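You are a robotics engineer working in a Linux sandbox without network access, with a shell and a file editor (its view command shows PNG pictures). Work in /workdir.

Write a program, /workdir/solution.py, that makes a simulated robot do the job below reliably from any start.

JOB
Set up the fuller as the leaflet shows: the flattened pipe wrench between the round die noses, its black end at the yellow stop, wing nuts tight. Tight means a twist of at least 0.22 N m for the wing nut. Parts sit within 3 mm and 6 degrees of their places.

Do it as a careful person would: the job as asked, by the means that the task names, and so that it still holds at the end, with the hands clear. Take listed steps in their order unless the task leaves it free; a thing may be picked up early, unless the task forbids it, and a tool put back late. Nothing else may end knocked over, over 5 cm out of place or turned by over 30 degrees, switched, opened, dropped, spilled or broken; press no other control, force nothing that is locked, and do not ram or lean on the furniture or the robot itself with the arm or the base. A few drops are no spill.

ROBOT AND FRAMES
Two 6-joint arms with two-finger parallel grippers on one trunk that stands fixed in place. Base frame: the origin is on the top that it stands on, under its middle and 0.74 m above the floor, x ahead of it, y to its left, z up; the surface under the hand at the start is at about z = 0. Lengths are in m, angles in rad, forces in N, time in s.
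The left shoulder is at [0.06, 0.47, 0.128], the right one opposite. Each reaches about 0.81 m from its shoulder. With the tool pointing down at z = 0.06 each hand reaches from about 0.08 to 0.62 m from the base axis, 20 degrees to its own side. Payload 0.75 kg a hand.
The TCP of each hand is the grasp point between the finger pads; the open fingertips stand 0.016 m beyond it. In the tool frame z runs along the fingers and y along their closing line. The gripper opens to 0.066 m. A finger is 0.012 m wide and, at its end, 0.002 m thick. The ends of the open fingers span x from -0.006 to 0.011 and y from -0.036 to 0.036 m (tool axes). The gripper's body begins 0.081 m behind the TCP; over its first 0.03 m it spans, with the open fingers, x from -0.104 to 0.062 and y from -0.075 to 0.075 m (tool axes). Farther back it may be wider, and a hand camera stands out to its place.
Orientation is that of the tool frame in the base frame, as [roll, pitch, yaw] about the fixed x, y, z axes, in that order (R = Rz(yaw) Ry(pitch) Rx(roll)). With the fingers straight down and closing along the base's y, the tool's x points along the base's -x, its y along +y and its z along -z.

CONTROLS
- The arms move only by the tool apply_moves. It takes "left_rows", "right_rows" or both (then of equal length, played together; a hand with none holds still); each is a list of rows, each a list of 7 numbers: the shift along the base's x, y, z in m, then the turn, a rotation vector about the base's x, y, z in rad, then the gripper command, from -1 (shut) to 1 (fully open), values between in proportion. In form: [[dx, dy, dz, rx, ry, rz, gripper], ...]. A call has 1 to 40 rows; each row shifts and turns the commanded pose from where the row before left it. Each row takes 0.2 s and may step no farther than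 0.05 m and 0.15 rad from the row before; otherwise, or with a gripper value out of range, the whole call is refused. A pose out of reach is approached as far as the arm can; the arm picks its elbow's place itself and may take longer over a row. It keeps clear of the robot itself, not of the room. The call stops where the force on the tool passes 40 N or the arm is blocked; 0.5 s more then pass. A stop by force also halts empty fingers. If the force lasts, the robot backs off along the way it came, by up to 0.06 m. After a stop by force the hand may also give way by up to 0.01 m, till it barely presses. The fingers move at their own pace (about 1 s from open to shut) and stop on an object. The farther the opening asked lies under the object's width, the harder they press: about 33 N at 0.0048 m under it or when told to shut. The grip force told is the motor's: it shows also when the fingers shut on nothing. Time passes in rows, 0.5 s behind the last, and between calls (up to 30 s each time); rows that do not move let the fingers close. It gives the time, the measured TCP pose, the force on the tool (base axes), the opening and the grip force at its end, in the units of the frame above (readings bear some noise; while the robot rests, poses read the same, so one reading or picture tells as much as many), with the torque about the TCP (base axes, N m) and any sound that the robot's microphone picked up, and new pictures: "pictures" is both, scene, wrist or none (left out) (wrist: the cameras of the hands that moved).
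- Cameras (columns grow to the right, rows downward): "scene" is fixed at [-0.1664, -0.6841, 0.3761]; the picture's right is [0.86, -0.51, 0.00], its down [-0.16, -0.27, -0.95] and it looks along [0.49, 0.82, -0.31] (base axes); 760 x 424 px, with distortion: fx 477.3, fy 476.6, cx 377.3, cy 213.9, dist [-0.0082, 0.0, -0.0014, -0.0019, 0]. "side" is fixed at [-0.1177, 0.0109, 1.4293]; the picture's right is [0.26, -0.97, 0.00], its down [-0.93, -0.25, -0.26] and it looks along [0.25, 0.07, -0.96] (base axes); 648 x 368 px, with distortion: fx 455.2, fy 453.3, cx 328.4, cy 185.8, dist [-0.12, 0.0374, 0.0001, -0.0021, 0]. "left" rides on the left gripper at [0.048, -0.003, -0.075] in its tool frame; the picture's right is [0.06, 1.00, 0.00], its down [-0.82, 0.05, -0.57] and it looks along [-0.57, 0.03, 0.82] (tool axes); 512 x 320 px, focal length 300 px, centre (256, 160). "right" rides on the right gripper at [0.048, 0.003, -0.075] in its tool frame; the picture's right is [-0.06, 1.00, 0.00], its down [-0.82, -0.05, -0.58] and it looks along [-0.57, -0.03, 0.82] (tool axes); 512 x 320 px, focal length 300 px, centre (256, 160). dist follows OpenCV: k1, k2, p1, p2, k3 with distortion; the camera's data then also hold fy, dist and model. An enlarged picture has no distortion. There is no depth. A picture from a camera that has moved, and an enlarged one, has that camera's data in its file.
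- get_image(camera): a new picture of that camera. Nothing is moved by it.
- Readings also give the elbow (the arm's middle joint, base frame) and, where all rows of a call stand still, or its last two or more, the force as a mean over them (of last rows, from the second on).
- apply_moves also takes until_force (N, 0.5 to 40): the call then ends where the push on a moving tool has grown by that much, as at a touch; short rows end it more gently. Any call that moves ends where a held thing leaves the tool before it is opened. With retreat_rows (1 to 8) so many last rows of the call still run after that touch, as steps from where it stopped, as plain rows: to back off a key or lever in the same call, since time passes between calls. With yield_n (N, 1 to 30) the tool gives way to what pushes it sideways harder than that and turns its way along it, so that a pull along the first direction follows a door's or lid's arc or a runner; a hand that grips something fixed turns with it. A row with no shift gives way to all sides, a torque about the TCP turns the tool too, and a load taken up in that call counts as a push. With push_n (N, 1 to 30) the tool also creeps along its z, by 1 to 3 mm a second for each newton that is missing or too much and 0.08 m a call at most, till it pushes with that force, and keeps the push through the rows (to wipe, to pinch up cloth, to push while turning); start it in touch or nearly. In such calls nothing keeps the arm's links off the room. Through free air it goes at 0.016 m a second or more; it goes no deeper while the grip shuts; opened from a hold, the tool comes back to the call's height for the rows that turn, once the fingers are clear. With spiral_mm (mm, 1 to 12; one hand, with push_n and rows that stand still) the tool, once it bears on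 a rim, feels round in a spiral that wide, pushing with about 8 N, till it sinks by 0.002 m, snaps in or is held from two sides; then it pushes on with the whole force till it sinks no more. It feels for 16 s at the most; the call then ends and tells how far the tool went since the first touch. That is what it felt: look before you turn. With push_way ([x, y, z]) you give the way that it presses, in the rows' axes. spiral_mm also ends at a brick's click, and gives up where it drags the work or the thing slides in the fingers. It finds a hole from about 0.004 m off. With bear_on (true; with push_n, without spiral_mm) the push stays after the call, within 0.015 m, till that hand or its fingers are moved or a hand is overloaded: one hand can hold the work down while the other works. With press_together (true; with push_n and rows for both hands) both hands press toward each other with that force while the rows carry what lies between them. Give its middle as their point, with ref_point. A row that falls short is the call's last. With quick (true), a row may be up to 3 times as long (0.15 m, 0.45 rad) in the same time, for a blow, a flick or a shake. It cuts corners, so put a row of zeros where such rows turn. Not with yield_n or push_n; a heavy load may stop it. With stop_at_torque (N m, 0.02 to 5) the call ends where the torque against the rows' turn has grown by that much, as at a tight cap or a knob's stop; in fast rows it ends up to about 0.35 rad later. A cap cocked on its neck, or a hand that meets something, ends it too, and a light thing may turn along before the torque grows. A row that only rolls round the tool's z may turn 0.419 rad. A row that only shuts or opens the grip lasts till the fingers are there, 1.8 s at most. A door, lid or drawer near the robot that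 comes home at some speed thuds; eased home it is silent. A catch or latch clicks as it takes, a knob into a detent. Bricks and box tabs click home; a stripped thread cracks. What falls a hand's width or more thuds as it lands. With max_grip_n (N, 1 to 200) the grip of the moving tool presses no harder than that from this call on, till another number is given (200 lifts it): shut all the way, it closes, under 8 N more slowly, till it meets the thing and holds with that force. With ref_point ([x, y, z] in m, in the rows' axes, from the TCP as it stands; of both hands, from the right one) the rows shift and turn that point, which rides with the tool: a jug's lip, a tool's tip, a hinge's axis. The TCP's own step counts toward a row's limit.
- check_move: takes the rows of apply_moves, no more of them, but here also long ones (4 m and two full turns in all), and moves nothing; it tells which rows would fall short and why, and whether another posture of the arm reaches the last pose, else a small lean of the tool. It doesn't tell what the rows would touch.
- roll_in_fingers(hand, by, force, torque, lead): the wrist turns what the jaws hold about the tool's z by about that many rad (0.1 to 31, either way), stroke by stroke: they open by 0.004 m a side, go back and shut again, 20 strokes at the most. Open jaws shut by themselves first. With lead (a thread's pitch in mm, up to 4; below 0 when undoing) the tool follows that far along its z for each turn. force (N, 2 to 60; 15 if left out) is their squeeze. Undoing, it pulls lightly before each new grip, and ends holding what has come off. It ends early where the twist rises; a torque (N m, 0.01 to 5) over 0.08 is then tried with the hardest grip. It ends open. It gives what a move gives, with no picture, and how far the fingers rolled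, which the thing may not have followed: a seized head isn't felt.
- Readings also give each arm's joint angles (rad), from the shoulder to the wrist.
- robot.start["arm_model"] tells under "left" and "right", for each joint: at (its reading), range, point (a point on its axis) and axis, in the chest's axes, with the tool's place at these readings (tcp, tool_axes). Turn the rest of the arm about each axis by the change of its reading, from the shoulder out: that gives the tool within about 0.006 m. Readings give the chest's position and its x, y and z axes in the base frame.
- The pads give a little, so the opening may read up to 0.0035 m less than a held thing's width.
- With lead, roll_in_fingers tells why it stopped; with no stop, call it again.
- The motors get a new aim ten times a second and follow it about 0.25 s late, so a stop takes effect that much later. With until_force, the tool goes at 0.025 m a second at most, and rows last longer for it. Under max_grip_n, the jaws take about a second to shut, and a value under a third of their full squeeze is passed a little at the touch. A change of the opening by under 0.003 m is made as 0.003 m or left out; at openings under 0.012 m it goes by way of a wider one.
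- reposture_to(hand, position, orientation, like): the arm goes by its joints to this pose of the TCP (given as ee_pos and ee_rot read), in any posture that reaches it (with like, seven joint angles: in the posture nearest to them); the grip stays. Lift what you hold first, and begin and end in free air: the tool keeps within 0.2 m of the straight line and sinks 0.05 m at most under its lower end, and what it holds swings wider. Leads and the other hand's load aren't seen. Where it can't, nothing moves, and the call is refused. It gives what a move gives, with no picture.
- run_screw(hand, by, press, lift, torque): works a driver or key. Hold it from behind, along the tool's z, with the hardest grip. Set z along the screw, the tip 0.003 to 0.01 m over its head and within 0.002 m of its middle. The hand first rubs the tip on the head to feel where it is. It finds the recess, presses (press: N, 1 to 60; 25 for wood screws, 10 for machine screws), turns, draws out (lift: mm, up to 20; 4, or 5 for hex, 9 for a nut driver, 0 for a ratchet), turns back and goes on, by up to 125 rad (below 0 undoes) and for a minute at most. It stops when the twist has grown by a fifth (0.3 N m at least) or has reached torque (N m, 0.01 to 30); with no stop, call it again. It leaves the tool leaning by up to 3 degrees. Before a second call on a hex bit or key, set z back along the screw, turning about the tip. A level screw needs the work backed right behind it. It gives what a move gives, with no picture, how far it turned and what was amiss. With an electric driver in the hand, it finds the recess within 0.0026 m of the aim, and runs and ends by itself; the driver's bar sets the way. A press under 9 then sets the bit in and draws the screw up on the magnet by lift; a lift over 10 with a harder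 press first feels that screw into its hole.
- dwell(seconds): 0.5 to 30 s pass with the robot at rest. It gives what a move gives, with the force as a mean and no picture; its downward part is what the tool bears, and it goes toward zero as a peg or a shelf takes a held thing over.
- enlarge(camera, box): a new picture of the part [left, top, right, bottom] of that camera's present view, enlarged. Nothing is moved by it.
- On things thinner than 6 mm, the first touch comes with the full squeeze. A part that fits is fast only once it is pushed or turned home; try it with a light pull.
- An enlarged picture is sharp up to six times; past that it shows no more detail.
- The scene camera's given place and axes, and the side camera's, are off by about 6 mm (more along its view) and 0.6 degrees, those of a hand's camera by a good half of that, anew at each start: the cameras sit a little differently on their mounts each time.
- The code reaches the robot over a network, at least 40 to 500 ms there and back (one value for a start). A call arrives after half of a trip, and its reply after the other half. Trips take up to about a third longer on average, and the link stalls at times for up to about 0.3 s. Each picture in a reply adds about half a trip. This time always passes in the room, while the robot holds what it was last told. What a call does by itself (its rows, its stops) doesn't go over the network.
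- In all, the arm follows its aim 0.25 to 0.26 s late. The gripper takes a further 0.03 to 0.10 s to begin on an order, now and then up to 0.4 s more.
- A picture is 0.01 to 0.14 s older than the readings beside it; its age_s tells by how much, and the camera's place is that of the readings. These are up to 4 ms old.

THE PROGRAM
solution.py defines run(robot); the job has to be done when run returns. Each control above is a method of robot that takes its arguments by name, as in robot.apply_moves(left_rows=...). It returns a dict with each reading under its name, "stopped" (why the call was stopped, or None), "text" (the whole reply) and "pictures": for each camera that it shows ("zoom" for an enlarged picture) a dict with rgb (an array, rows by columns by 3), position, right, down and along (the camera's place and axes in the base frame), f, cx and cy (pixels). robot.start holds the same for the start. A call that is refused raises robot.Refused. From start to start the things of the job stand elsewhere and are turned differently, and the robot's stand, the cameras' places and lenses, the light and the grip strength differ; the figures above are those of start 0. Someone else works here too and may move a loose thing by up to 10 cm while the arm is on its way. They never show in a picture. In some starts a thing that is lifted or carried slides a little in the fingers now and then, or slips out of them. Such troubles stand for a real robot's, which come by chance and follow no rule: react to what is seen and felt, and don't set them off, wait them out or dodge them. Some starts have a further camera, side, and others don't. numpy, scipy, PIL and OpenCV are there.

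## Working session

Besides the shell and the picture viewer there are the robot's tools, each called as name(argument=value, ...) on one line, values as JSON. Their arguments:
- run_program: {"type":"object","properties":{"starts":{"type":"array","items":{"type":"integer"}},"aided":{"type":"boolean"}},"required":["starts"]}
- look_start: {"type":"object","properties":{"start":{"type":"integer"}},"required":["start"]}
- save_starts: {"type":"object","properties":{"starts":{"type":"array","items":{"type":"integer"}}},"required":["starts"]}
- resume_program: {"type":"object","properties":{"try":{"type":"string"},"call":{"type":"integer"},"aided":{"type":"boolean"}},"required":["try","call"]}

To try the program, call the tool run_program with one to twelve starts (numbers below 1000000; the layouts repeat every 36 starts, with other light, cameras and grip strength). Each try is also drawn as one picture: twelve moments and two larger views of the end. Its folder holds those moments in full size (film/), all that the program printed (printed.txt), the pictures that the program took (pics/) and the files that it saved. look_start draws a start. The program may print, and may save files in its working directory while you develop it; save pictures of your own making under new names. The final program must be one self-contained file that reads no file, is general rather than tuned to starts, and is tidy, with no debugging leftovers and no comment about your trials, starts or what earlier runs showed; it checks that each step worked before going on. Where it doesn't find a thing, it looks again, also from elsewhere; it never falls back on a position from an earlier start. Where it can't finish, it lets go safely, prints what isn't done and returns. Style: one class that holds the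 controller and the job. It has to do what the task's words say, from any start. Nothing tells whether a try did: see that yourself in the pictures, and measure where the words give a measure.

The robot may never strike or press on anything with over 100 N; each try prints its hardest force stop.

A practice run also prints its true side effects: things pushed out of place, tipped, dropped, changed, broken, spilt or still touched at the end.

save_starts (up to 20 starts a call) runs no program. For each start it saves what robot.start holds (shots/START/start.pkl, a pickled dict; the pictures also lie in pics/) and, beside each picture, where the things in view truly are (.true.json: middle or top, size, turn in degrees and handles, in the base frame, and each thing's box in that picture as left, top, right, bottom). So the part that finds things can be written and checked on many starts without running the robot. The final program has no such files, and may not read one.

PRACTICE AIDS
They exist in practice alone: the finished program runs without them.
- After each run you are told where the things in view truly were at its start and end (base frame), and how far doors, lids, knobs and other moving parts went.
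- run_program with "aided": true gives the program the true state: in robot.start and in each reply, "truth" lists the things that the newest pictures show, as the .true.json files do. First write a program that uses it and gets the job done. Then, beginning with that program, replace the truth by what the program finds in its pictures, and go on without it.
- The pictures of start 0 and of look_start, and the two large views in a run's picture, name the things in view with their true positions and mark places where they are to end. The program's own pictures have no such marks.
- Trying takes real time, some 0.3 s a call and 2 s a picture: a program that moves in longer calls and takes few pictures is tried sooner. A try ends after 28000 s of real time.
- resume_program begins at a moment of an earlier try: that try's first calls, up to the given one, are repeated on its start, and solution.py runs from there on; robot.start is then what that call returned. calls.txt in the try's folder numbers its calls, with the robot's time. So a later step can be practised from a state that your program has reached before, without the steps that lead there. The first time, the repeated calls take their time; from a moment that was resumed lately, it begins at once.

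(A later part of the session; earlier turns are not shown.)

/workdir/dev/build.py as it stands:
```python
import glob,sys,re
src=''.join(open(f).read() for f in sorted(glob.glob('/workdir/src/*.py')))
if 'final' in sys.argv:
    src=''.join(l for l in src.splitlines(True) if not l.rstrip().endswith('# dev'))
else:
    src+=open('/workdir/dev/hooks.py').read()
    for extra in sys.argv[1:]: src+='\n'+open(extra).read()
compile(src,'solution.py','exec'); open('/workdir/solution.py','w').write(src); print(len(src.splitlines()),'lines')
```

```bash
cd /workdir; cat src/i_plan.py; cat src/e_parts.py
```

```text
    # ------------------------------------------------------------ choosing hands, grasps and places to pass things on

    def strain(self, hand, frame):
        """How awkward a pose is for an arm; endless where it is out of reach."""
        if length(carry(frame, hand.arm.wrist) - hand.arm.points[1]) > 0.63:
            return np.inf
        joints = self.joints_for(hand, frame)
        spare = np.minimum(joints - hand.arm.limits[:, 0], hand.arm.limits[:, 1] - joints)
        inward = length(backed(frame, 0.05)[:3, 3] - hand.arm.points[1] * (1, 1, 0.27))
        if (spare < (0.012, 0.05, 0.05, 0.05, 0.05, 0.05)).any() or joints[2] < 0.42 or inward < 0.155:
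            return np.inf
        near_limits = (np.maximum(1 - spare / (0.05, 0.3, 0.25, 0.4, 0.3, 0.4), 0) ** 2).sum() + (max(0.205 - inward, 0) / 0.015) ** 2
        return (max(0.9 - joints[2], 0) / 0.35) ** 2 + near_limits + 0.02 * joints[5] ** 2

    def burden(self, hand, tool, load):
        """How hard it is on the shoulder to lift something heavy at this place; endless where it is too weak."""
        points = forward(hand.arm, self.joints_for(hand, tool))[2]
        lever = np.linalg.norm((np.vstack([points[2], points[4], load]) - points[1])[:, :2], axis=1).sum()
        return (max(lever - 1.36, 0) / 0.04) ** 2 if lever < 1.48 else np.inf

    def hold(self, hand, kind, grasp, frame, rise, obstacles, lean=0, aside=0):
        """The best way for a hand to have a grasp on a part at a pose: its cost, the pose among the alike ones, the opening.
        A hand that leans sideways, or stands aside (1 or -1) as far as it can, tips or drags the part into its grasp as it closes."""
        grip = grasp.frame @ pose(PAD) @ spun(X * lean * DEG) @ pose(Y * aside * ((OPEN - grasp.width) / 2 - 4.5 * MM) - PAD)
        tips = np.vstack([finger_points(FINGER[0], side, grasp.width + 0.01) for side in BOTH])
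        options, floor, rise_across = [], max(lowest(kind.model, frame), 0), abs(np.sin(lean * DEG)) * grasp.width
        for alike in kind.alike:
            tool = raised(frame @ alike @ grip, rise_across / 2)
            tilt, glance = np.arccos(np.clip([-tool[2, 2], -tool[2, :3] @ hand.mount[:3, 2]], -1, 1)) / DEG
            lift = max(floor + 2 * MM - carry(tool, tips)[:, 2].min(), 0)
            if tilt < 82 and lift < 4 * MM and not (kind.heavy and rise_across > 6 * MM):
                tool = raised(tool, lift)
                cost = 0.5 * (tilt / 30) ** 2 + (max(glance - 50, 0) / 15) ** 2 + abs(lean) / 4 + 2 * abs(aside) + lift / (2 * MM)
                cost += self.strain(hand, tool) / 2 + sum(8 for other in self.shunned if length(gap(tool, other) * (1, 1, 1, 0.1, 0.1, 0.1)) < 0.015)
                if cost < np.inf:
                    cost += self.strain(hand, raised(tool, rise)) / 2 + (self.burden(hand, tool, frame[:3, 3]) if kind.heavy else 0)
                options.append((cost, frame @ alike, tool, lift))
        best, wary = Record(cost=np.inf), self.mishaps[hand.name, grasp.width, kind.paint] ** 2
        for cost, place, tool, lift in sorted(options, key=lambda option: option[0]):
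            for extra in (OPEN,) if aside else (0.03, 0.018, 0.01):
                least = cost + wary + 15 * max(0.03 - extra, 0)
                if least < best.cost:
                    opening = min(grasp.width + extra, OPEN)
                    room = clearance(tool, opening, obstacles, shut=grasp.width)
                    total = least + (max(0.012 - room, 0) / 0.006) ** 2
                    if room > 2.5 * MM and total < best.cost:
                        best = Record(cost=total, frame=place, grip=inverse(place) @ tool, opening=opening, lean=lean, lift=lift)
        return best

    def holds(self, kind, frame, rise, obstacles, *slant):
        """For each hand and grasp that can have a part at a pose, how it does so; the best first."""
        found = [(hand, grasp, self.hold(hand, kind, grasp, frame, rise, obstacles, *slant)) for hand in self.hands for grasp in kind.grasps]
        return sorted((one for one in found if one[2].cost < np.inf), key=lambda one: one[2].cost)

    def admits(self, hand, hold, margin=0.0):
        """Whether the robot's own controller lets the hand get to a hold and up from it, were it nearer to the shoulder by the margin."""
        tool = hold.frame @ hold.grip
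        tool = nudged(tool, margin * unit(hand.arm.points[1, :2] - backed(tool, 0.08)[:2, 3]))
        frames = [backed(tool, back * MM) for back in (70, 45, 30, 20, 12, 6, 0)] + [raised(tool, up * MM) for up in (14, 28)]
        way = [self.nearest_joints(hand, frame) for frame in frames]
        return self.allowed(hand, [self.lifted(hand, joints, 0.2, 0.55) for joints in (hand.joints, way[0])] + way)

    def pickings(self, part, obstacles):
        """The holds that pick a part up; slanting ones too if the others are awkward. Near a shoulder the controller has a say."""
        starts, slants = [], [(0, 0)] + [(sign * lean, sign * aside) for lean, aside in SLANTS for sign in BOTH]
        for margin, spin in itertools.product((5 * MM, 0), (0, 7.5, 3.75, 11.25) if part.kind.turns > 2 else (0,)):
            for lean, aside in slants if not starts else ():
                if all(start.cost > 2 + abs(lean) / 4 + 2 * abs(aside) for _, _, start in starts):
                    holds = self.holds(part.kind, part.frame @ spun(Z * spin * DEG), 0.025, obstacles, lean, aside)
                    starts += [(hand, grasp, start) for hand, grasp, start in holds[:12 if lean or aside else None]
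                               if length(part.frame[:2, 3] - hand.arm.points[1, :2]) > 0.25 or self.admits(hand, start, margin)]
        return starts

    def legs(self, kind, starts, spot, obstacles):
        """The ways to bring a part from one of the starting holds to a spot on the table, best first."""
        found = [Record(hand=hand, grasp=grasp, start=start, end=self.hold(hand, kind, grasp, spot, 0.025, obstacles), goal=None, towed=False)
                 for hand, grasp, start in starts]
        for leg in found:
            leg.cost = leg.start.cost + leg.end.cost + leg.grasp.cost
        return sorted((leg for leg in found if leg.cost < np.inf), key=lambda leg: leg.cost)

    def free_spots(self, kind, lying, hands, obstacles):
        """Poses on the bare table for a part in this stance, the handiest for the hands first."""
        wrench = self.kinds["wrench"]
        nearest = cKDTree(np.vstack([obstacles[obstacles[:, 2] < 0.2, :2], carry(self.base.frame @ wrench.goals[0], wrench.model.skin)[:, :2]]))
        spots = []
        for yaw in np.arange(0, 2 * np.pi / (kind.turns if lying[2, 2] > 0.9 else 1) - 1e-6, 30 * DEG):
            frame = spun(Z * yaw) @ lying
            places = np.array(list(itertools.product(np.arange(0.08, 0.46, 0.025), np.arange(-0.4, 0.41, 0.025))))
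            points = carry(frame, kind.model.skin[::len(kind.model.skin) // 40 + 1])[:, :2]
            room = nearest.query(places[:, None] + points)[0].min(axis=1)
            costs = (np.maximum(0.06 - room, 0) / 0.025) ** 2
            for hand, comfortable in hands:
                ahead, inward = ((places - hand.arm.points[1, :2]) * (1, -hand.side)).T
                radius, behind = np.hypot(ahead, inward), inward * np.cos(WAIST_LIMIT) - ahead * np.sin(WAIST_LIMIT)
                costs += ((np.maximum([radius - comfortable, 0.3 - radius, behind + 0.53 - comfortable], 0) / 0.03) ** 2).sum(axis=0)
            spots += [(cost, nudged(frame, place)) for cost, place, free in zip(costs, places, room) if free > 0.022]
        chosen = []
        for _, frame in sorted(spots, key=lambda spot: spot[0]):
            if all(length(gap(frame, other) * (1, 1, 1, 0.1, 0.1, 0.1)) > 0.03 for other in chosen):
                chosen.append(frame)
                yield frame

    def plan(self, part, starts, goal, direct):
        """The legs from one of the starting holds that take a part to its goal (if direct), or to a spot on the table on the way."""
        kind, obstacles = part.kind, self.obstacles(part)
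        ends = self.holds(kind, self.base.frame @ goal, kind.entry + 0.012, obstacles)
        for _, grasp, end in ends:
            end.cost = 2 * end.cost + grasp.fitting
        legs = [Record(hand=hand, grasp=grasp, start=start, end=end, cost=start.cost + end.cost + grasp.cost, goal=goal, towed=False)
                for hand, grasp, start in starts for other, same, end in ends if direct and other is hand and same is grasp]
        for lying in kind.stances:
            best = min((leg.cost for leg in legs), default=np.inf)
            if best < DETOUR_COST and (lying is not kind.stances[0] or lying[2, 2] < 0.9):
                break
            for giver, taker in itertools.product(self.hands, repeat=2):
                firsts = [start for start in starts if start[0] is giver]
                lasts = [end for end in ends if end[0] is taker]
                if firsts and lasts:
                    spots = self.free_spots(kind, lying, [(giver, 0.54), (taker, 0.51)], obstacles)
                    legs += self.relays(kind, firsts, lasts, spots, obstacles, min((leg.cost for leg in legs), default=np.inf))
        return legs

    def relays(self, kind, firsts, lasts, spots, obstacles, best):
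        """Legs from one of the first holds to a spot, best if one of the last holds goes on from it. Stops where none would beat the best."""
        least, legs = RELAY_COST + sum(min(hold.cost for _, _, hold in holds) for holds in (firsts, lasts)), []
        for index, spot in enumerate(itertools.islice(spots, 60)):
            if best < least + 0.15 * index:
                break
            onward = self.legs(kind, lasts, spot, obstacles)
            for leg in self.legs(kind, firsts, spot, obstacles)[:3] if onward or index < 8 and best > DETOUR_COST else ():
                leg.cost += RELAY_COST + (onward[0].cost if onward else DETOUR_COST)
                legs.append(leg)
                best = min(best, leg.cost)
        return legs

    def tows(self, part):
        """Legs that slide a part that is hard to pick up over the table, to where it is easier."""
        towed, obstacles = part.kind.towed, self.obstacles(part)
        starts, low = self.holds(towed, part.frame, 0.025, obstacles), cKDTree(obstacles[obstacles[:, 2] < 0.03, :2])
        for angle, distance in itertools.product(np.arange(0, 360, 30) * DEG, (0.05, 0.09)):
            way = [nudged(part.frame, turn(Z * angle) @ X * share * distance) for share in np.linspace(0, 1, 7)]
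            room = [low.query(carry(frame, part.model.skin)[:, :2])[0].min() for frame in way]
            for _, _, onward in self.holds(part.kind, way[-1], 0.025, obstacles)[:1] if min(room) >= min(room[0], 0.015) else ():
                for leg in self.legs(towed, starts, way[-1], obstacles)[:4]:
                    leg.cost, leg.towed = leg.cost + TOW_COST + onward.cost, True
                    yield leg

    def possible(self, leg):
        self.make_room(leg.hand)
        return self.admits(leg.hand, leg.start) and self.admits(leg.hand, leg.end)


# ---------------------------------------------------------------- the parts: how they may lie, are held, and are to end

def stance(model, down):
    """The model on the table, with one of its directions pointing down."""
    frame = pose(axes=Rotation.align_vectors([-Z], [unit(np.array(down, float))])[0].as_matrix())
    return raised(frame, -lowest(model, frame))


def grasps_of(model, pinches, flips):
    """The poses of the tool, in a part's frame, at which it can pinch the part without touching it elsewhere."""
    grasps, skin = [], np.insert(model.skin + Z, 3, 1, axis=1)
    for (point, line, width, cost, fitting), flip, tilt in itertools.product(pinches, flips, np.arange(-170, 181, 10) * DEG):
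        along = turn(line * tilt) @ -Z
        axes = np.c_[np.cross(flip * line, along), flip * line, along]
        frame = pose(np.array(point) * MM + Z * 3 * MM * abs(np.sin(tilt)) - axes @ PAD, axes)
        if clearance(raised(frame, 1), (width + 8) * MM, skin) > 2 * MM:
            grasps.append(Record(frame=frame, width=width * MM, cost=cost, fitting=fitting))
    return grasps


def kind_of(model, paint, downs=(-Z,), turns=1, pinches=(), goals=(), entry=0, heavy=False):
    """Downs: the sides that it can lie on. Turns: how many turns about z leave it alike. Pinches: the pads' middle, their closing
    line, the width between them, and a cost for carrying and one for fitting it so. Goals: its poses on the base. Entry: how far it
    has to be lowered into them."""
    painted = model.faces[model.faces[:, 6] == paint]
    tumbles = [turn(Z * azimuth) @ turn(Y * slope) @ -Z for slope in np.arange(0, 181, 30) * DEG
               for azimuth in np.arange(0, 2 * np.pi / turns - 1e-6, 31 * DEG / (np.sin(slope) + 1e-6))]
    return Record(model=model, paint=paint, key=painted[:, :3].mean(axis=0), area=len(painted) * (1.5 * model.spacing) ** 2 / 4,
                  stances=[stance(model, down) for down in downs], tumbles=[stance(model, down) for down in tumbles],
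                  turns=turns, entry=entry * MM, heavy=heavy, towed=None,
                  alike=[spun(Z * 2 * np.pi * index / turns) for index in range(turns)],
                  grasps=grasps_of(model, pinches, BOTH[:1 + turns % 2]),
                  goals=[pose(np.array(goal[:3]) * MM, turn(Z * sum(goal[3:]) * DEG)) for goal in goals])


def all_kinds():
    """The kinds of parts, in the leaflet's order."""
    nut_pinches = [((0, 0, 7), turn(Z * yaw * DEG) @ Y, 20.4, abs(yaw) / 30, 0) for yaw in (0, 18, -18, 36, -36)] + [((0, 0, 14), X, 44, 1, 2)]
    wrench_pinches = [((21.5, 0, 7), Y, 24, 0.5, 0), ((33, 0, 7), Y, 24, 0, 0), ((50.5, 0, 7), Y, 24, 3, 1)]
    kinds = {
        "short die": kind_of(die_shape(34, True), BLACK, (-Z, X, Y), 2, [((0, 0, 21), Y, 44, 0, 0), ((0, 0, 21), X, 14, 0.5, 6)], [(0, 0, 12)], 12.2),
        "stock rest": kind_of(rest_shape(), GREEN, (-Z, (1, 0, 0.16), (0, 1, -0.19), Z), 2, [((0, 0, 31), Y, 42, 0, 0), ((0, 0, 27), X, 14, 0, 6)],
                              [(FRONT_POCKET_X, 0, 12)], 12.2),
        "wrench": kind_of(wrench_shape(), RED, (-Z, Z, -Y), 1, wrench_pinches, [(-62.5, 0, 46, 180)], 14.7, True),
        "sleeve": kind_of(sleeve_shape(), STEEL, (-Z, X), 24, [((0, 0, 40), Y, 22, 0, 0), ((0, 0, 33), Y, 22, 1, 1)],
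                          [(0, side * STUD_Y, 12) for side in BOTH], 80.3),
        "guide": kind_of(guide_shape(), BLUE, (-Z, Z, X), 2, [((0, 0, 19), Y, 55.6, 0, 0), ((0, 0, 19), X, 25.6, 0, 2.5)], [(0, 0, 66)], 26.3, True),
        "wing nut": kind_of(nut_shape(), BRASS, (-Z, (0, 12.3, 8), (0.3, 1, 0), (-0.3, 1, 0), Z), 2, nut_pinches, [(0, side * STUD_Y, 87) for side in BOTH], 5.8),
        "long die": kind_of(die_shape(64, False), BLACK, (X, Y, Z), 2, [((0, 0, 53), Y, 44, 0, 0), ((0, 0, 53), X, 14, 0.5, 4)], [(0, 0, 53)], 39)}
    kinds["sleeve"].alike += [pose(Z * 54 * MM, turn(Y * np.pi)) @ alike for alike in kinds["sleeve"].alike]
    kinds["wrench"].towed = kind_of(kinds["wrench"].model, RED, pinches=[((81, 26, 8), X, 30, 0, 0), ((33, 0, 7), Y, 24, 0, 0), ((104, 0, 8), Y, 26, 1, 0)])
    return kinds


RACK_SLOTS = {"short die": pose(np.array([-35, 40, 4]) * MM), "long die": pose(np.array([35, -40, 4]) * MM)}
# The tool's pose on a wing nut that it turns; the nut's height when it is down on the guide; its thread's pitch.
NUT_GRIP = pose(np.array([2.5, 0, 19]) * MM, DOWN)
NUT_SEAT, PITCH = 78 * MM, 1.5 * MM
```

```bash
cd /workdir; cat src/h_move.py; cat src/f_core.py; ls runs | tail -5; cat runs/043*/trace.txt | cut -c1-170 | head -90
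```

```text
    # ------------------------------------------------------------ moving

    def note(self, reply):
        self.now = reply
        for hand in self.hands:
            joints = backward(hand.arm, self.reading(hand))
            self.forget(hand, length((joints - hand.joints) * (1, 1, 1, 1, 1, 0.3)) / 0.3)
            hand.joints = joints

    def width(self, hand):
        return self.now[hand.name + "_width"]

    def bears(self, hand):
        """Whether something pushes the hand up harder than its joints' friction could."""
        return self.now[hand.name + "_ft_force"][2] > BEARING

    def aim(self, hand):
        """The joint angles that the arm is being told to hold."""
        return hand.joints + sag(hand.joints) + hand.slack

    def send(self, hand, rows, **options):
        """Play rows with one hand. Tells whether they ran to their end."""
        try:
            self.note(self.robot.apply_moves(**{hand.name + "_rows": rows}, **options))
        except self.robot.Refused as refusal:
            raise Setback("the robot refuses the move") from refusal
        if self.now["stopped"]:
            self.trace("stopped", self.now["stopped"])  # dev
        return not self.now["stopped"]

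    def aims(self, hand, stations, pace, quick=False):
        """The joint angles to ask for, row by row, so that the arm goes through these stations: each joint is led by its friction."""
        aims, lead = [self.aim(hand)], np.clip(hand.slack, -STICTION, STICTION)
        angle = 0.33 if quick else min(4 * pace, 0.12)
        stations = in_steps(hand.arm, [hand.joints] + list(stations), pace, angle)
        for last, joints in zip(stations, stations[1:]):
            lead = np.clip(lead + 6 * (joints - last), -STICTION, STICTION)
            aims.append(joints + sag(joints) + lead)
        return in_steps(hand.arm, aims, 0.047, max(angle + 0.02, 0.14))

    def glide(self, hand, stations, pace=TRAVEL_PACE, touching=False, **options):
        """Move through joint stations. Tells whether the arm kept up with them to the end."""
        aims = self.aims(hand, stations, pace, options.get("quick"))
        calls = [aims[first:first + 41] for first in range(0, len(aims) - 1, 40)]
        finished = all(self.send(hand, rows_through(hand.arm, call, hand.opening), **options) and abs(call[-1] - hand.joints).max() < 0.25 for call in calls)
        hand.slack = aims[-1] - hand.joints - sag(hand.joints) if finished else np.zeros(6)
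        if not touching:
            hand.slack = np.clip(hand.slack, -STICTION, STICTION)
        return finished

    def sweep(self, hand, frames, pace, **options):
        """Move the tool through poses that lie close together, or as near to them as the arm reaches without winding a joint round."""
        stations = np.unwrap([hand.joints] + [self.nearest_joints(hand, frame) for frame in frames], axis=0)[1:]
        return self.glide(hand, np.clip(stations, *hand.arm.limits.T), pace, **options)

    def line(self, hand, target, pace=0.012, **options):
        start = self.tool(hand)
        step = gap(start, target)
        shares = np.linspace(0, 1, int(max(length(step[:3]) / pace, length(step[3:]) / 0.1)) + 2)[1:]
        return self.sweep(hand, [nudged(start, share * step) for share in shares], 1.2 * pace, **options)

    def nearest_joints(self, hand, frame, reach=0.604):
        """The joint angles for a pose, or for one close to it that is within the arm's reach and limits."""
        joints = self.joints_for(hand, frame)
        wrist = carry(forward(hand.arm, joints)[0], hand.arm.wrist)
        if length(wrist - hand.arm.points[1]) > reach:
            joints = self.joints_for(hand, drawn_in(hand.arm, frame, reach - 0.003))
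        return np.clip(joints, *hand.arm.limits.T)

    def trim(self, hand, target, tolerance=1 * MM, point=PAD):
        """Move to a pose and correct by the readings until a point of the tool is within the tolerance."""
        for attempt in range(4):
            miss = gap(self.tool(hand) @ pose(point), target @ pose(point))
            if self.bears(hand) and miss[2] < 0:
                target = raised(target, 0.5 * MM - miss[2])
            elif length(miss * (1, 1, 0.5, 0.06, 0.06, 0.06)) < tolerance:
                break
            if not self.line(hand, target):
                raise Setback("the hand met something")

    def set_opening(self, hand, opening):
        hand.opening = opening
        self.send(hand, rows_through(hand.arm, [hand.joints] * 2, opening))

    def picture(self, hand):
        self.send(hand, rows_through(hand.arm, [hand.joints] * 2, hand.opening), pictures="wrist")
        return self.now["pictures"][hand.name]

    def look(self, hand):
        return self.view(hand, self.picture(hand), hand.joints, self.width(hand))

    # ------------------------------------------------------------ keeping clear

    def obstacles(self, *but):
        """Points on all that stands about, each with the number of times that a gap to it counts."""
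        things = [thing for thing in self.known(*but) + [self.walls] if thing.frame is not None]
        return np.vstack([np.insert(carry(thing.frame, thing.model.skin), 3, thing.leeway, axis=1) for thing in things])

    def lifted(self, hand, joints, height, reach):
        """The posture that has the hand and its load above a height, the wrist within a reach of the shoulder, and the waist off its limit."""
        frame = self.tool(hand, joints)
        bottom = min(carry(frame, PAD)[2], lowest(hand.held.model, frame @ hand.grasp) if hand.held else np.inf)
        joints = self.nearest_joints(hand, raised(frame, max(height - bottom, 0)), reach)
        return np.r_[np.clip(joints[0], 0.03 - WAIST_LIMIT, WAIST_LIMIT - 0.03), joints[1:]] if height else joints

    def detours(self, hand, end):
        """The corners of ways to a posture: up and straight across, or else by the open air ahead, where the tool turns."""
        start = hand.joints
        far = length(self.tool(hand, end)[:2, 3] - self.tool(hand)[:2, 3]) > 0.06
        for height, reach in itertools.product((0.085, 0.125, 0.16, 0.21, 0.29) if far else (0, 0.085, 0.125, 0.16), (0.6, 0.52, 0.42)):
            yield [self.lifted(hand, joints, height, limit) for joints, limit in ((start, 0.6), (start, reach), (end, reach), (end, 0.6))]
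        for height, y in itertools.product((0.125, 0.2), (0.12, 0.3)):
            ahead = [self.nearest_joints(hand, pose((0.28, y * hand.side, height + 0.04), self.tool(hand, joints)[:3, :3])) for joints in (start, end)]
            yield [self.lifted(hand, start, height, 0.6), *ahead, self.lifted(hand, end, height, 0.6)]

    def routes(self, hand, end):
        """Ways through joint space to a posture: those with room to spare, then the least tight of the others."""
        obstacles, load, options = self.obstacles(), hand.held and (hand.held.model, hand.grasp), []
        for corners in self.detours(hand, end):
            frames = [self.tool(hand, joints) for joints in in_steps(hand.arm, [hand.joints] + corners + [end], 0.03, 0.25)]
            spans = np.array([length(gap(*pair) * (1, 1, 1, 0.08, 0.08, 0.08)) for pair in zip(frames, frames[1:])])
            wanted = np.minimum(0.03, 0.004 + 0.4 * np.minimum(spans.cumsum(), spans.sum() - spans.cumsum()))[:-1]
            room = np.array([clearance(frame, self.width(hand), obstacles, load) for frame in frames[1:-1]])
            if (room >= wanted).all():
                yield corners + [end]
            else:
                options.append((spans.sum() + 40 * np.maximum(wanted - room, 0).sum() + 4 * (room < 1.5 * MM).sum(), corners + [end]))
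        self.trace("tight route", min(cost for cost, _ in options) if options else None)  # dev
        yield from (corners for _, corners in sorted(options, key=lambda option: option[0])[:4])

    def in_reach(self, hand, aims):
        """Whether the robot's own controller would follow these aims, or the first 40 of them."""
        with suppress(self.robot.Refused):
            reply = self.robot.check_move(**{hand.name + "_rows": rows_through(hand.arm, aims[:41], hand.opening)})["text"]
            if "every row is in reach" not in reply:  # dev
                self.trace("refused", reply[:300])  # dev
            return "every row is in reach" in reply
        return False

    def allowed(self, hand, corners):
        return self.in_reach(hand, in_steps(hand.arm, [self.aim(hand)] + [joints + sag(joints) for joints in corners], 0.12, 0.6))

    def travel(self, hand, end):
        """Go to a posture through free air. A way that grazes what the controller allows is the last resort, and is gone bit by bit."""
        grazing = []
        for corners in itertools.islice(self.routes(hand, end), 6):
            if self.allowed(hand, corners):
                stations = [hand.joints]
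                for corner in corners:
                    stations += [corner, corner] if length(corner - stations[-1]) > 0.01 else []
                stations = stations[1:-1] + [end]
                if self.in_reach(hand, self.aims(hand, stations, TRAVEL_PACE)):
                    bits = [stations]
                    break
                grazing = grazing or [[joints] for joints in in_steps(hand.arm, [hand.joints] + corners, 0.06, 0.4)[1:]]
        else:
            bits = grazing
        if not bits or not all(self.glide(hand, bit) for bit in bits):
            raise Setback("the way there is blocked")

    def make_room(self, hand):
        for other in self.hands:
            if other is not hand and other.side * self.tool(other)[1, 3] < 0.43:
                self.park(other)

    def park(self, hand):
        joints = self.joints_for(hand, pose((0.26, 0.48 * hand.side, 0.24), DOWN))
        self.travel(hand, np.r_[joints[:5], np.clip(hand.joints[5], -1.5, 1.5)])


# The spread of an arm's unknown errors: lasting joint offsets, passing ones, the tool's mounting, the arm's stand.
ARM_ERRORS = np.r_[np.array([0.7, 0.3, 0.3, 2.2, 1.6, 3.0, 0.05, 0.05, 0.07, 0.12, 0.2, 0.15]) * DEG,
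                   [1 * MM] * 3, [0.15 * DEG] * 3, [1.5 * MM] * 3, [0.25 * DEG] * 3]
ALL_ERRORS = np.r_[ARM_ERRORS, ARM_ERRORS, 0.03, 0.03, 8 * DEG]
STICTION = np.array([5, 8, 6, 2, 1, 5]) * 1e-3
RELAY_COST, TOW_COST, DETOUR_COST = 4, 12, 20
SLANTS = [(0, 1), (12, 0), (12, 1), (22, 0), (22, 1), (32, 1), (42, 1)]
BEARING, TRAVEL_PACE = 7.5, 0.035
# The twist (N m) that the wing nuts get beyond the wrist's own friction.
TIGHTENING = 0.5
# The places over which the left hand, and mirrored the right one, looks all round.
OUTLOOKS = [(0.272, 0.258, 0.28), (0.34, 0.12, 0.25), (0.2, 0.2, 0.2), (0.34, 0.42, 0.22)]


class Setback(Exception):
    """A step did not work out and has to be tried anew."""


class Fitter:
    """The controller of both arms and the job of setting up the fuller."""

    def __init__(self, robot):
        self.robot, self.now = robot, robot.start
        self.hands = [self.new_hand("left", 1, 0), self.new_hand("right", -1, 24)]
        self.errors, self.doubt = np.zeros(len(ALL_ERRORS)), np.diag(ALL_ERRORS ** 2)
        self.kinds = all_kinds()
        self.base = Record(model=base_shape(), frame=None, leeway=3)
        self.rack = Record(model=rack_shape(), frame=None, leeway=2)
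        self.leaflet = Record(model=leaflet_shape(), frame=None, leeway=0.5)
        self.parts = [Record(name=name, kind=kind, model=kind.model, frame=None, leeway=1, floor=0.0, play=1, last=None,
                             home=None, examined=[], goal=None, seat=None, tight=False) for name, kind in self.kinds.items() for _ in kind.goals]
        self.mishaps, self.shunned = Counter(), []
        self.trunk = Record(model=robot_shape(), frame=np.eye(4), leeway=0.4)
        self.walls = Record(model=Record(skin=wall_points()), frame=None, leeway=0.8)
        self.things = [self.trunk, self.base, self.rack, self.leaflet] + self.parts

    # ------------------------------------------------------------ where the hands truly are

    def new_hand(self, name, side, first):
        hand = Record(name=name, side=side, arm=arm_of(self.now["arm_model"][name], self.now["chest position"]),
                      slots=np.arange(first, first + 24), slack=np.zeros(6), opening=OPEN, held=None, grasp=None, table=None)
        hand.mount = inverse(self.reading(hand)) @ camera_of(self.now["pictures"][name])
        hand.joints = backward(hand.arm, self.reading(hand))
        return hand

    def reading(self, hand):
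        return pose(self.now[hand.name + "_ee_pos"], Rotation.from_euler("xyz", self.now[hand.name + "_ee_rot"]).as_matrix())

    def corrections(self, hand):
        """The joint offsets, the stand's displacement and the tool's, as learnt from the pictures of the base."""
        lasting, passing, tool, stand = self.errors[hand.slots].reshape(4, 6)
        shoulder = pose(hand.arm.points[1])
        return lasting + passing, nudged(shoulder, stand) @ inverse(shoulder), nudged(np.eye(4), tool)

    def tool(self, hand, joints=None):
        """The true pose of the tool at these joint readings, or at the present ones."""
        offsets, stand, tool = self.corrections(hand)
        return stand @ forward(hand.arm, (hand.joints if joints is None else joints) + offsets)[0] @ tool

    def joints_for(self, hand, frame):
        offsets, stand, tool = self.corrections(hand)
        return backward(hand.arm, inverse(stand) @ frame @ inverse(tool)) - offsets

    def forget(self, hand, amount):
        """Let the passing offsets fade, as they do when the arm moves or its load changes."""
        keep = np.ones(len(self.errors))
        keep[hand.slots[6:12]] = np.exp(-amount)
        self.errors *= keep
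        self.doubt = self.doubt * np.outer(keep, keep) + np.diag((1 - keep ** 2) * ALL_ERRORS ** 2)

    def sway(self, view, point):
        """How each error would seem to move a thing at this point in the view."""
        hand = view.hand
        tool, axes, points = forward(hand.arm, view.joints + self.corrections(hand)[0])
        joints, turned = twists(axes, points, point), tool[:3, :3]
        result = np.zeros((6, len(self.errors)))
        result[:, hand.slots] = -np.c_[joints, joints, np.r_[turned, 0 * turned], twists(turned.T, tool[:3, 3], point),
                                       np.eye(6, 3), twists(np.eye(3), hand.arm.points[1], point)]
        return result

    def anchor(self, view, others=(), reach=30, least=0.24):
        """Fit the base in a view, up to reach px from where it is expected, and learn the arm's errors from it."""
        base = self.base
        if outline(view, base.model, base.frame, others).weights.sum() < 15:
            return False
        sway = self.sway(view, base.frame[:3, 3])
        sway[[0, 1, 5], [-3, -2, -1]] = 1
        expected = sway @ self.doubt @ sway.T + np.diag(np.r_[[0.1 * MM] * 3, [0.03 * DEG] * 3] ** 2)
        prior = np.linalg.inv(expected)
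        found = fit(view, base.model, base.frame, base.frame, prior, (5, 3, 2, 2), others)
        starts = [base.frame] + [frame for _, frame in slide(view, base.model, base.frame, reach, others, reach // 15)]
        for start in starts:
            other = fit(view, base.model, start, base.frame, prior, (14, 10, 7, 5, 3, 2, 2), others)
            found = other if other.support > found.support + 0.02 else found
        view.support = found.support  # dev
        if found.support < least:
            return False
        gain = self.doubt @ sway.T @ prior
        change = gain @ gap(base.frame, found.frame)
        self.errors += change
        self.doubt -= gain @ (expected - np.linalg.inv(prior + found.seen)) @ gain.T
        base.frame = nudged(base.frame, [change[-3], change[-2], 0, 0, 0, change[-1]])
        for part in self.parts:
            if part.seat is not None:
                part.frame = base.frame @ part.seat
        view.frame = self.tool(view.hand, view.joints) @ view.hand.mount
        return True

    def view(self, hand, picture, joints, width):
        view = make_view(picture, self.tool(hand, joints) @ hand.mount, hand.mount, width, hand.table)
        view.hand, view.joints = hand, joints
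        return view
041_start232
041_start233
041_start235
042_start226
043_start216
0 1162s CHECKPOINT long die
5 1166s LEG long die right 7.40 True 14.00 40.00 start 0.89 lean 0 
9 1171s   sight long die p0.71 0.60 [-1.2 -1.5  0.6 -0.2 -0.6 -1.3]
11 1173s   sight long die p0.74 0.55 [ 0.   1.9 -1.3  4.2 -1.1  0.7]
15 1177s   sight long die p0.88 0.73 [ 0.  -0.1 -0.2  3.   0.1  1.3]
16 1179s grip long die [ 0.7 -0.5 -0.2  3.6 -6.1  1.2] 13.70 14.00
18 1181s   held long die 0.69 0.71 0.69 [-0.7 -0.  -0.1  0.2 -0.9 -0.7]
18 1181s   base False 0.00 [0. 0. 0. 0. 0. 0.]
23 1194s   held long die 0.42 0.69 SLID 0.69 [ -2.4   0.    1.1  -0.9 -23.2   0.7]
23 1194s   base True 0.71 [-0.4 -0.3 -0.3 -2.5  1.1  1.5]
23 1194s hover [  1.   -3.1  55.2 -39.2   5.    3.1]
28 1200s   held long die 0.60 0.64 0.60 [-0.   0.   0.  -0.5 -0.2  0.4]
28 1200s   base True 0.66 [-0.6  0.1 -0.1 -0.7  1.1  1.5]
28 1200s hover [  0.5   2.5  51.6 118.8  -3.4  -1.2]
33 1209s cocked [ 1.3  2.3 37.5 25.9 -8.6 -3.8] [ -8.2 -12.9  -0.8]
34 1210s lower [ 1.2  2.1 37.6 15.7 -5.4  3. ] [ -7.6 -13.7  -4. ]
35 1228s spiral [  2.6  12.8  36.   46.3 -22.8 -10.1]
35 1228s RETRY
37 1230s   held long die 0.50 0.63 SLID 0.63 [ 3.8  0.   1.8  0.8 73.  -0.2]
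37 1230s   base True 0.74 [-0.3 -0.1 -0.5 -1.4  0.4  1.1]
37 1230s hover [-3.5 13.7 40.2 86.3 -8.3 -5. ]
42 1234s   held long die 0.68 0.69 0.68 [ 0.1 -0.  -0.  -0.1  0.5  0.3]
42 1234s   base True 0.69 [ 0.   0.  -0.2 -0.1 -0.2  0. ]
42 1234s hover [ -0.4   2.7  50.7 122.1   2.    0.6]
47 1244s cocked [ 0.1  0.5 37.1 19.3 -5.5 -4.2] [ -8.8 -15.5  -5.9]
48 1245s lower [ -0.1   1.9  40.1  16.4 -12.5  -5.4] [ -7.7 -13.3  -5.5]
49 1263s spiral [  2.5  11.7  35.4  60.1 -31.3 -22. ]
49 1263s RETRY
51 1265s   held long die 0.35 0.52 SLID 0.52 [ 4.2 -0.   1.8  0.5 81.1 -1. ]
51 1265s   base True 0.72 [-0.   0.1 -0.2  0.1 -0.1 -0. ]
51 1265s hover [ -3.7  14.4  40.4 111.6 -24.3 -15.7]
56 1270s   held long die 0.74 0.75 0.74 [ 0.1 -0.  -0.   0.3  0.4 -0.8]
56 1270s   base True 0.67 [-0.  -0.1 -0.4 -1.5  0.1  0.3]
56 1270s hover [ -1.    1.5  48.6 119.1   2.9   2.9]
59 1277s cocked [ 0.5  0.3 36.  23.7 -3.3 -1.7] [ -8.2 -15.9  -4.4]
60 1279s lower [ 1.3  0.9 36.2 19.7 -8.2 -1.4] [ -8.1 -14.9  -4.9]
61 1296s spiral [  2.5   2.3  31.8  41.  -17.  -10.5]
62 1297s lower [ 2.9 10.7 33.4 39.3 -7.1 -9.1] [ -6.3 -16.3  13.9]
63 1314s spiral [  2.9  11.6  33.    4.5  -0.9 -25.1]
63 1314s RETRY
65 1316s   held long die 0.42 0.72 SLID 0.72 [  5.8  -0.   -0.3   0.  100.8   0.5]
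65 1316s   base True 0.71 [-0.   0.  -0.3 -0.7  0.3 -0.5]
65 1316s hover [  0.1  14.4  36.2  69.3   7.8 -28.3]
70 1321s   held long die 0.77 0.79 0.77 [ 0.1 -0.   0.  -0.1  0.9  0.4]
70 1321s   base True 0.67 [ 0.1 -0.  -0.3 -0.5 -0.2 -0.2]
70 1321s hover [ -0.4   2.1  49.  120.7  -0.4   1.2]
72 1328s cocked [-0.8 -0.  36.4 17.3 -5.3 -3.5] [ -9.2 -18.   -7.2]
73 1329s lower [-1.1 -0.  37.7 15.3 -1.5 -0.5] [-10.2 -17.   -6.7]
74 1346s spiral [  0.9  -3.   30.7  42.8 -19.3 -29.4]
75 1348s lower [ 2.2 -0.8 31.5 26.2 -3.9 -8.6] [ -7.6 -18.6  11.8]
76 1364s spiral [ 2.5  4.2 32.6 10.8 -0.3 -0.5]
76 1364s RETRY
77 1366s SETBACK it does not go in
81 1374s   held long die 0.14 0.35 SLID 0.35 [ 18.7   0.    7.4  -1.5 359.4   0.2]
81 1374s   base False 0.00 [0. 0. 0. 0. 0. 0.]
82 1376s stopped stopped in row 8 (right hand): the force on the tool passed its limit at 40 N (the readings are from after the stop); the commanded pose is now the measu
83 1378s lower [-0.1 -0.1 25.2  1.   0.2  0. ] [-10.3  -7.9  16. ]
87 1383s CHECKPOINT long die
87 1383s tight route 0.69
99 1398s examine [(0.66, [447, -387, 21], [0.0, -1.0, -0.0], 0), (0.24, [632, -371, 13], [0.7, 0.5, 0.5], 0), (0.17, [580, -374, 68], [0.7, 0.5, -0.5], 22)]
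99 1398s CHECKPOINT long die
101 1398s LEG long die right 13.38 True 14.00 60.00 start 2.77 lean 0 
105 1417s   sight long die p0.60 0.48 [ 1.5  1.9  0.   3.3  4.7 10.6]
107 1419s   sight long die p0.56 0.46 [-0.4 -1.5 -0.7 -2.6  7.1 -1.6]
110 1422s   sight long die p0.41 0.25 [-0.  -1.   0.2 -5.5  1.8 -2.9]
111 1424s grip long die [ 0.3 -0.  -0.9 -4.6  5.2 10.3] 13.70 14.00
113 1426s   held long die 0.35 0.44 SLID 0.44 [-0.8 -0.   0.6  1.5 31.1 -1.4]
113 1426s   base False 0.00 [0. 0. 0. 0. 0. 0.]
117 1435s   held long die 0.63 0.62 0.63 [ 0.  -0.   0.   2.3  0.5 -0.7]
117 1435s   base True 0.78 [-0.2  0.1  0.   0.   0.2  0.7]
117 1435s hover [ -2.8  -3.   56.6 -13.3  -2.7   6.9]
122 1440s   held long die 0.66 0.67 0.66 [-0.  -0.  -0.1  2.1 -0.8 -0.1]
122 1440s   base False 0.00 [0. 0. 0. 0. 0. 0.]
122 1440s hover [ -0.    2.1  48.6 120.2  -0.9   5. ]
125 1448s cocked [ 1.1 -1.3 28.7  4.5  1.6 -5. ] [ -6.6 -10.5  -2.7]
126 1449s lower [ 1.3 -0.3 21.8 13.1 -3.2  1.6] [0.8 0.2 1.3]
127 1450s lower [ 1.3 -1.2 12.9  6.2 -1.3  1.6] [-0.8 -0.7 -0.8]
128 1452s lower [ 1.5 -1.1  5.1  7.2 -6.   0.9] [2.1 0.4 0.4]
129 1453s lower [ 1.5 -1.1  0.   4.4 -1.8  1. ] [-1.9 -2.4  0.8]
129 1453s seated [ 1.5 -1.1  0.   4.4 -1.8  1. ]
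133 1457s   base True 0.64 [-0.3  0.  -0.2  0.  -0.4  1.6]
133 1457s   SITS long die 0.69 0.83 SLID off 2.4 0.83 [ 0.5 -1.  -1.8  7.1  7.8  0.7]
140 1466s   base True 0.59 [-0.  -0.2 -0.  -0.8  0.4  0.8]
140 1466s   SITS long die 0.51 0.52 off 0.4 0.51 [ 0.  -0.  -0.4  2.7  0.2  2.4]
140 1466s CHECKPOINT long die
140 1466s END cpu 26.46
```

```bash
cd /workdir; cat dev/res.sh; cat dev/hooks.py; tail -25 solution.py; ls runs/043*; head -5 runs/043*/calls.txt | cut -c1-200; grep -n "CHECKPOINT long die" runs/041_start216/trace.txt
```

```text
#!/bin/bash
# res.sh RUN CALL KIND [MAXCALLS] : build a resumed install
cat > /tmp/x_res.py <<F
RESUME='/workdir/runs/$1/c$(printf %04d $2).pkl'
MAX_CALLS=${4:-250}
def EXPERIMENT(F):
    print(F.install('$3'))
F
python3 /workdir/dev/build.py /tmp/x_res.py $5


# ---- development hooks
import pickle, traceback, time, os
np.set_printoptions(linewidth=200, suppress=True, precision=1)
class Recorder:
    def __init__(self, robot):
        self.r, self.start, self.Refused, self.n = robot, robot.start, robot.Refused, 0
        self.log = [("start", {}, self.bare(robot.start))]
    def bare(self, reply):
        return {k: ({c: {a: b for a, b in p.items() if a != "rgb"} for c, p in v.items()} if k == "pictures" else v) for k, v in reply.items()}
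    def __getattr__(self, name):
        def call(**kw):
            self.n += 1
            if self.n > globals().get("MAX_CALLS", 1300) or self.log[-1][2].get("t", 0) - self.start["t"] > globals().get("MAX_TIME", 2600):
                print("DEV LIMIT"); raise KeyboardInterrupt
            reply = getattr(self.r, name)(**kw)
            self.log.append((name, kw, self.bare(reply)))
            return reply
        return call
def _trace(self, *words):
    with open("trace.txt", "a") as f:
        print("%d %.0fs" % (getattr(self.robot, "n", 0), self.now["t"]), *(("%.2f" % w) if isinstance(w, (float, np.floating)) else w for w in words), file=f)
def _snap(self, view, label, model, frame, others, score, step):
    self.trace("  " + label, float(score), step * 1e3)
    im = np.clip(255 * (np.clip(view.rgb, 0, 9) * np.array([.72, .6, .44])) ** 0.7, 0, 255).astype(np.uint8)[:, :, ::-1].copy()
    for u in outline(view, model, frame, others).pixels:
        cv2.circle(im, (int(u[0] * 16), int(u[1] * 16)), 8, (255, 0, 255), -1, cv2.LINE_AA, 4)
    cv2.putText(im, "%d %s %.2f" % (self.robot.n, label, score), (4, 312), 0, 0.55, (0, 255, 255), 1)
    cv2.imwrite("s%04d_%s.jpg" % (self.robot.n, label.replace(" ", "_")), im, [1, 88])
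def _finds(self, label, finds, views=(), kind=None, others=()):
    if finds or views: self.trace(label, [(round(float(f.score), 2), (f.frame[:3, 3] * 1e3).round().astype(int).tolist(), f.frame[2, :3].round(1).tolist(), round(f.floor * 1e3)) for f in finds[:3]])
    for i, v in enumerate(views if finds else ()):
        im = np.clip(255 * (np.clip(v.rgb, 0, 9) * np.array([.72, .6, .44])) ** 0.7, 0, 255).astype(np.uint8)[:, :, ::-1].copy()
        for u in outline(v, kind.model, finds[0].frame, others).pixels:
            cv2.circle(im, (int(u[0] * 16), int(u[1] * 16)), 8, (255, 0, 255), -1, cv2.LINE_AA, 4)
        cv2.putText(im, "%d exam %.2f" % (self.robot.n, finds[0].score), (4, 312), 0, 0.55, (0, 255, 255), 1)
        cv2.imwrite("s%04d_exam%d.jpg" % (self.robot.n, i), im, [1, 88])
Fitter.trace_finds = _finds
def _checkpoint(self, label):
    self.trace("CHECKPOINT", label)
    pickle.dump({k: v for k, v in vars(self).items() if k not in ("robot", "views", "now")}, open("c%04d.pkl" % self.robot.n, "wb"))
GL = []
import copy, sys
STATES = {}
_look = Fitter.look
def _look2(F, hand):
    v = _look(F, hand)
    STATES[F.robot.n] = dict(errors=F.errors.copy(), doubt=F.doubt.copy(), things=[{k: copy.copy(x) for k, x in vars(t).items() if k in ('frame', 'floor', 'seat', 'leeway', 'tight', 'last')} for t in F.things],
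        hands=[dict(grasp=h.grasp, held=h.held and [p is h.held for p in F.parts].index(True), pinch=getattr(h, 'pinch', 0), roll_play=getattr(h, 'roll_play', 1), joints=h.joints, opening=h.opening) for h in F.hands],
        by=sys._getframe(1).f_code.co_name)
    return v
Fitter.look = _look2
Fitter.trace, Fitter.snap, Fitter.checkpoint = _trace, _snap, _checkpoint
def resumed(rec):
    F = Fitter.__new__(Fitter); vars(F).update(pickle.load(open(RESUME, "rb"))); F.robot, F.now = rec, rec.start; vars(F).setdefault("shunned", [])
    return F
def run(robot):
    rec = Recorder(robot); F = resumed(rec) if "RESUME" in globals() else Fitter(rec); t0 = time.process_time()
    try:
        EXPERIMENT(F) if "EXPERIMENT" in globals() else F.work()
    except KeyboardInterrupt:
        pass
    except Exception:
        F.trace(traceback.format_exc()); print("CRASH", traceback.format_exc()[-300:])
    F.trace("END cpu", time.process_time() - t0)
    pickle.dump(GL, open("glides.pkl", "wb")); pickle.dump(STATES, open("states.pkl", "wb"))
    pickle.dump(rec.log, open("log.pkl", "wb"))
    STATES[F.robot.n] = dict(errors=F.errors.copy(), doubt=F.doubt.copy(), things=[{k: copy.copy(x) for k, x in vars(t).items() if k in ('frame', 'floor', 'seat', 'leeway', 'tight', 'last')} for t in F.things],
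        hands=[dict(grasp=h.grasp, held=h.held and [p is h.held for p in F.parts].index(True), pinch=getattr(h, 'pinch', 0), roll_play=getattr(h, 'roll_play', 1), joints=h.joints, opening=h.opening) for h in F.hands],
        by=sys._getframe(1).f_code.co_name)
    return v
Fitter.look = _look2
Fitter.trace, Fitter.snap, Fitter.checkpoint = _trace, _snap, _checkpoint
def resumed(rec):
    F = Fitter.__new__(Fitter); vars(F).update(pickle.load(open(RESUME, "rb"))); F.robot, F.now = rec, rec.start; vars(F).setdefault("shunned", [])
    return F
def run(robot):
    rec = Recorder(robot); F = resumed(rec) if "RESUME" in globals() else Fitter(rec); t0 = time.process_time()
    try:
        EXPERIMENT(F) if "EXPERIMENT" in globals() else F.work()
    except KeyboardInterrupt:
        pass
    except Exception:
        F.trace(traceback.format_exc()); print("CRASH", traceback.format_exc()[-300:])
    F.trace("END cpu", time.process_time() - t0)
    pickle.dump(GL, open("glides.pkl", "wb")); pickle.dump(STATES, open("states.pkl", "wb"))
    pickle.dump(rec.log, open("log.pkl", "wb"))

RESUME='/workdir/runs/041_start216/c0844.pkl'
MAX_CALLS=250
def EXPERIMENT(F):
    print(F.install('long die'))
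c0000.pkl
c0087.pkl
c0099.pkl
c0140.pkl
calls.txt
film
film.png
glides.pkl
log.pkl
pics
printed.txt
s0009_sight_long_die_p0.71.jpg
s0011_sight_long_die_p0.74.jpg
s0015_sight_long_die_p0.88.jpg
s0018_base_False.jpg
s0018_held_long_die_0.69_0.71.jpg
s0023_base_True.jpg
s0023_held_long_die_0.42_0.69_SLID.jpg
s0028_base_True.jpg
s0028_held_long_die_0.60_0.64.jpg
s0037_base_True.jpg
s0037_held_long_die_0.50_0.63_SLID.jpg
s0042_base_True.jpg
s0042_held_long_die_0.68_0.69.jpg
s0051_base_True.jpg
s0051_held_long_die_0.35_0.52_SLID.jpg
s0056_base_True.jpg
s0056_held_long_die_0.74_0.75.jpg
s0065_base_True.jpg
s0065_held_long_die_0.42_0.72_SLID.jpg
s0070_base_True.jpg
s0070_held_long_die_0.77_0.79.jpg
s0081_base_False.jpg
s0081_held_long_die_0.14_0.35_SLID.jpg
s0099_exam0.jpg
s0099_exam1.jpg
s0099_exam2.jpg
s0105_sight_long_die_p0.60.jpg
s0107_sight_long_die_p0.56.jpg
s0110_sight_long_die_p0.41.jpg
s0113_base_False.jpg
s0113_held_long_die_0.35_0.44_SLID.jpg
s0117_base_True.jpg
s0117_held_long_die_0.63_0.62.jpg
s0122_base_False.jpg
s0122_held_long_die_0.66_0.67.jpg
s0133_SITS_long_die_0.69_0.83_SLID_off_2.4.jpg
s0133_base_True.jpg
s0140_SITS_long_die_0.51_0.52_off_0.4.jpg
s0140_base_True.jpg
solution.py
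states.pkl
trace.txt
1 0.8 s check_move
2 0.9 s check_move
3 4.3 s apply_moves
4 4.4 s check_move
5 4.4 s check_move
323:844 1162s CHECKPOINT long die
376:922 1357s CHECKPOINT long die
378:937 1373s CHECKPOINT long die
390:961 1424s CHECKPOINT long die
412:998 1469s CHECKPOINT long die
```

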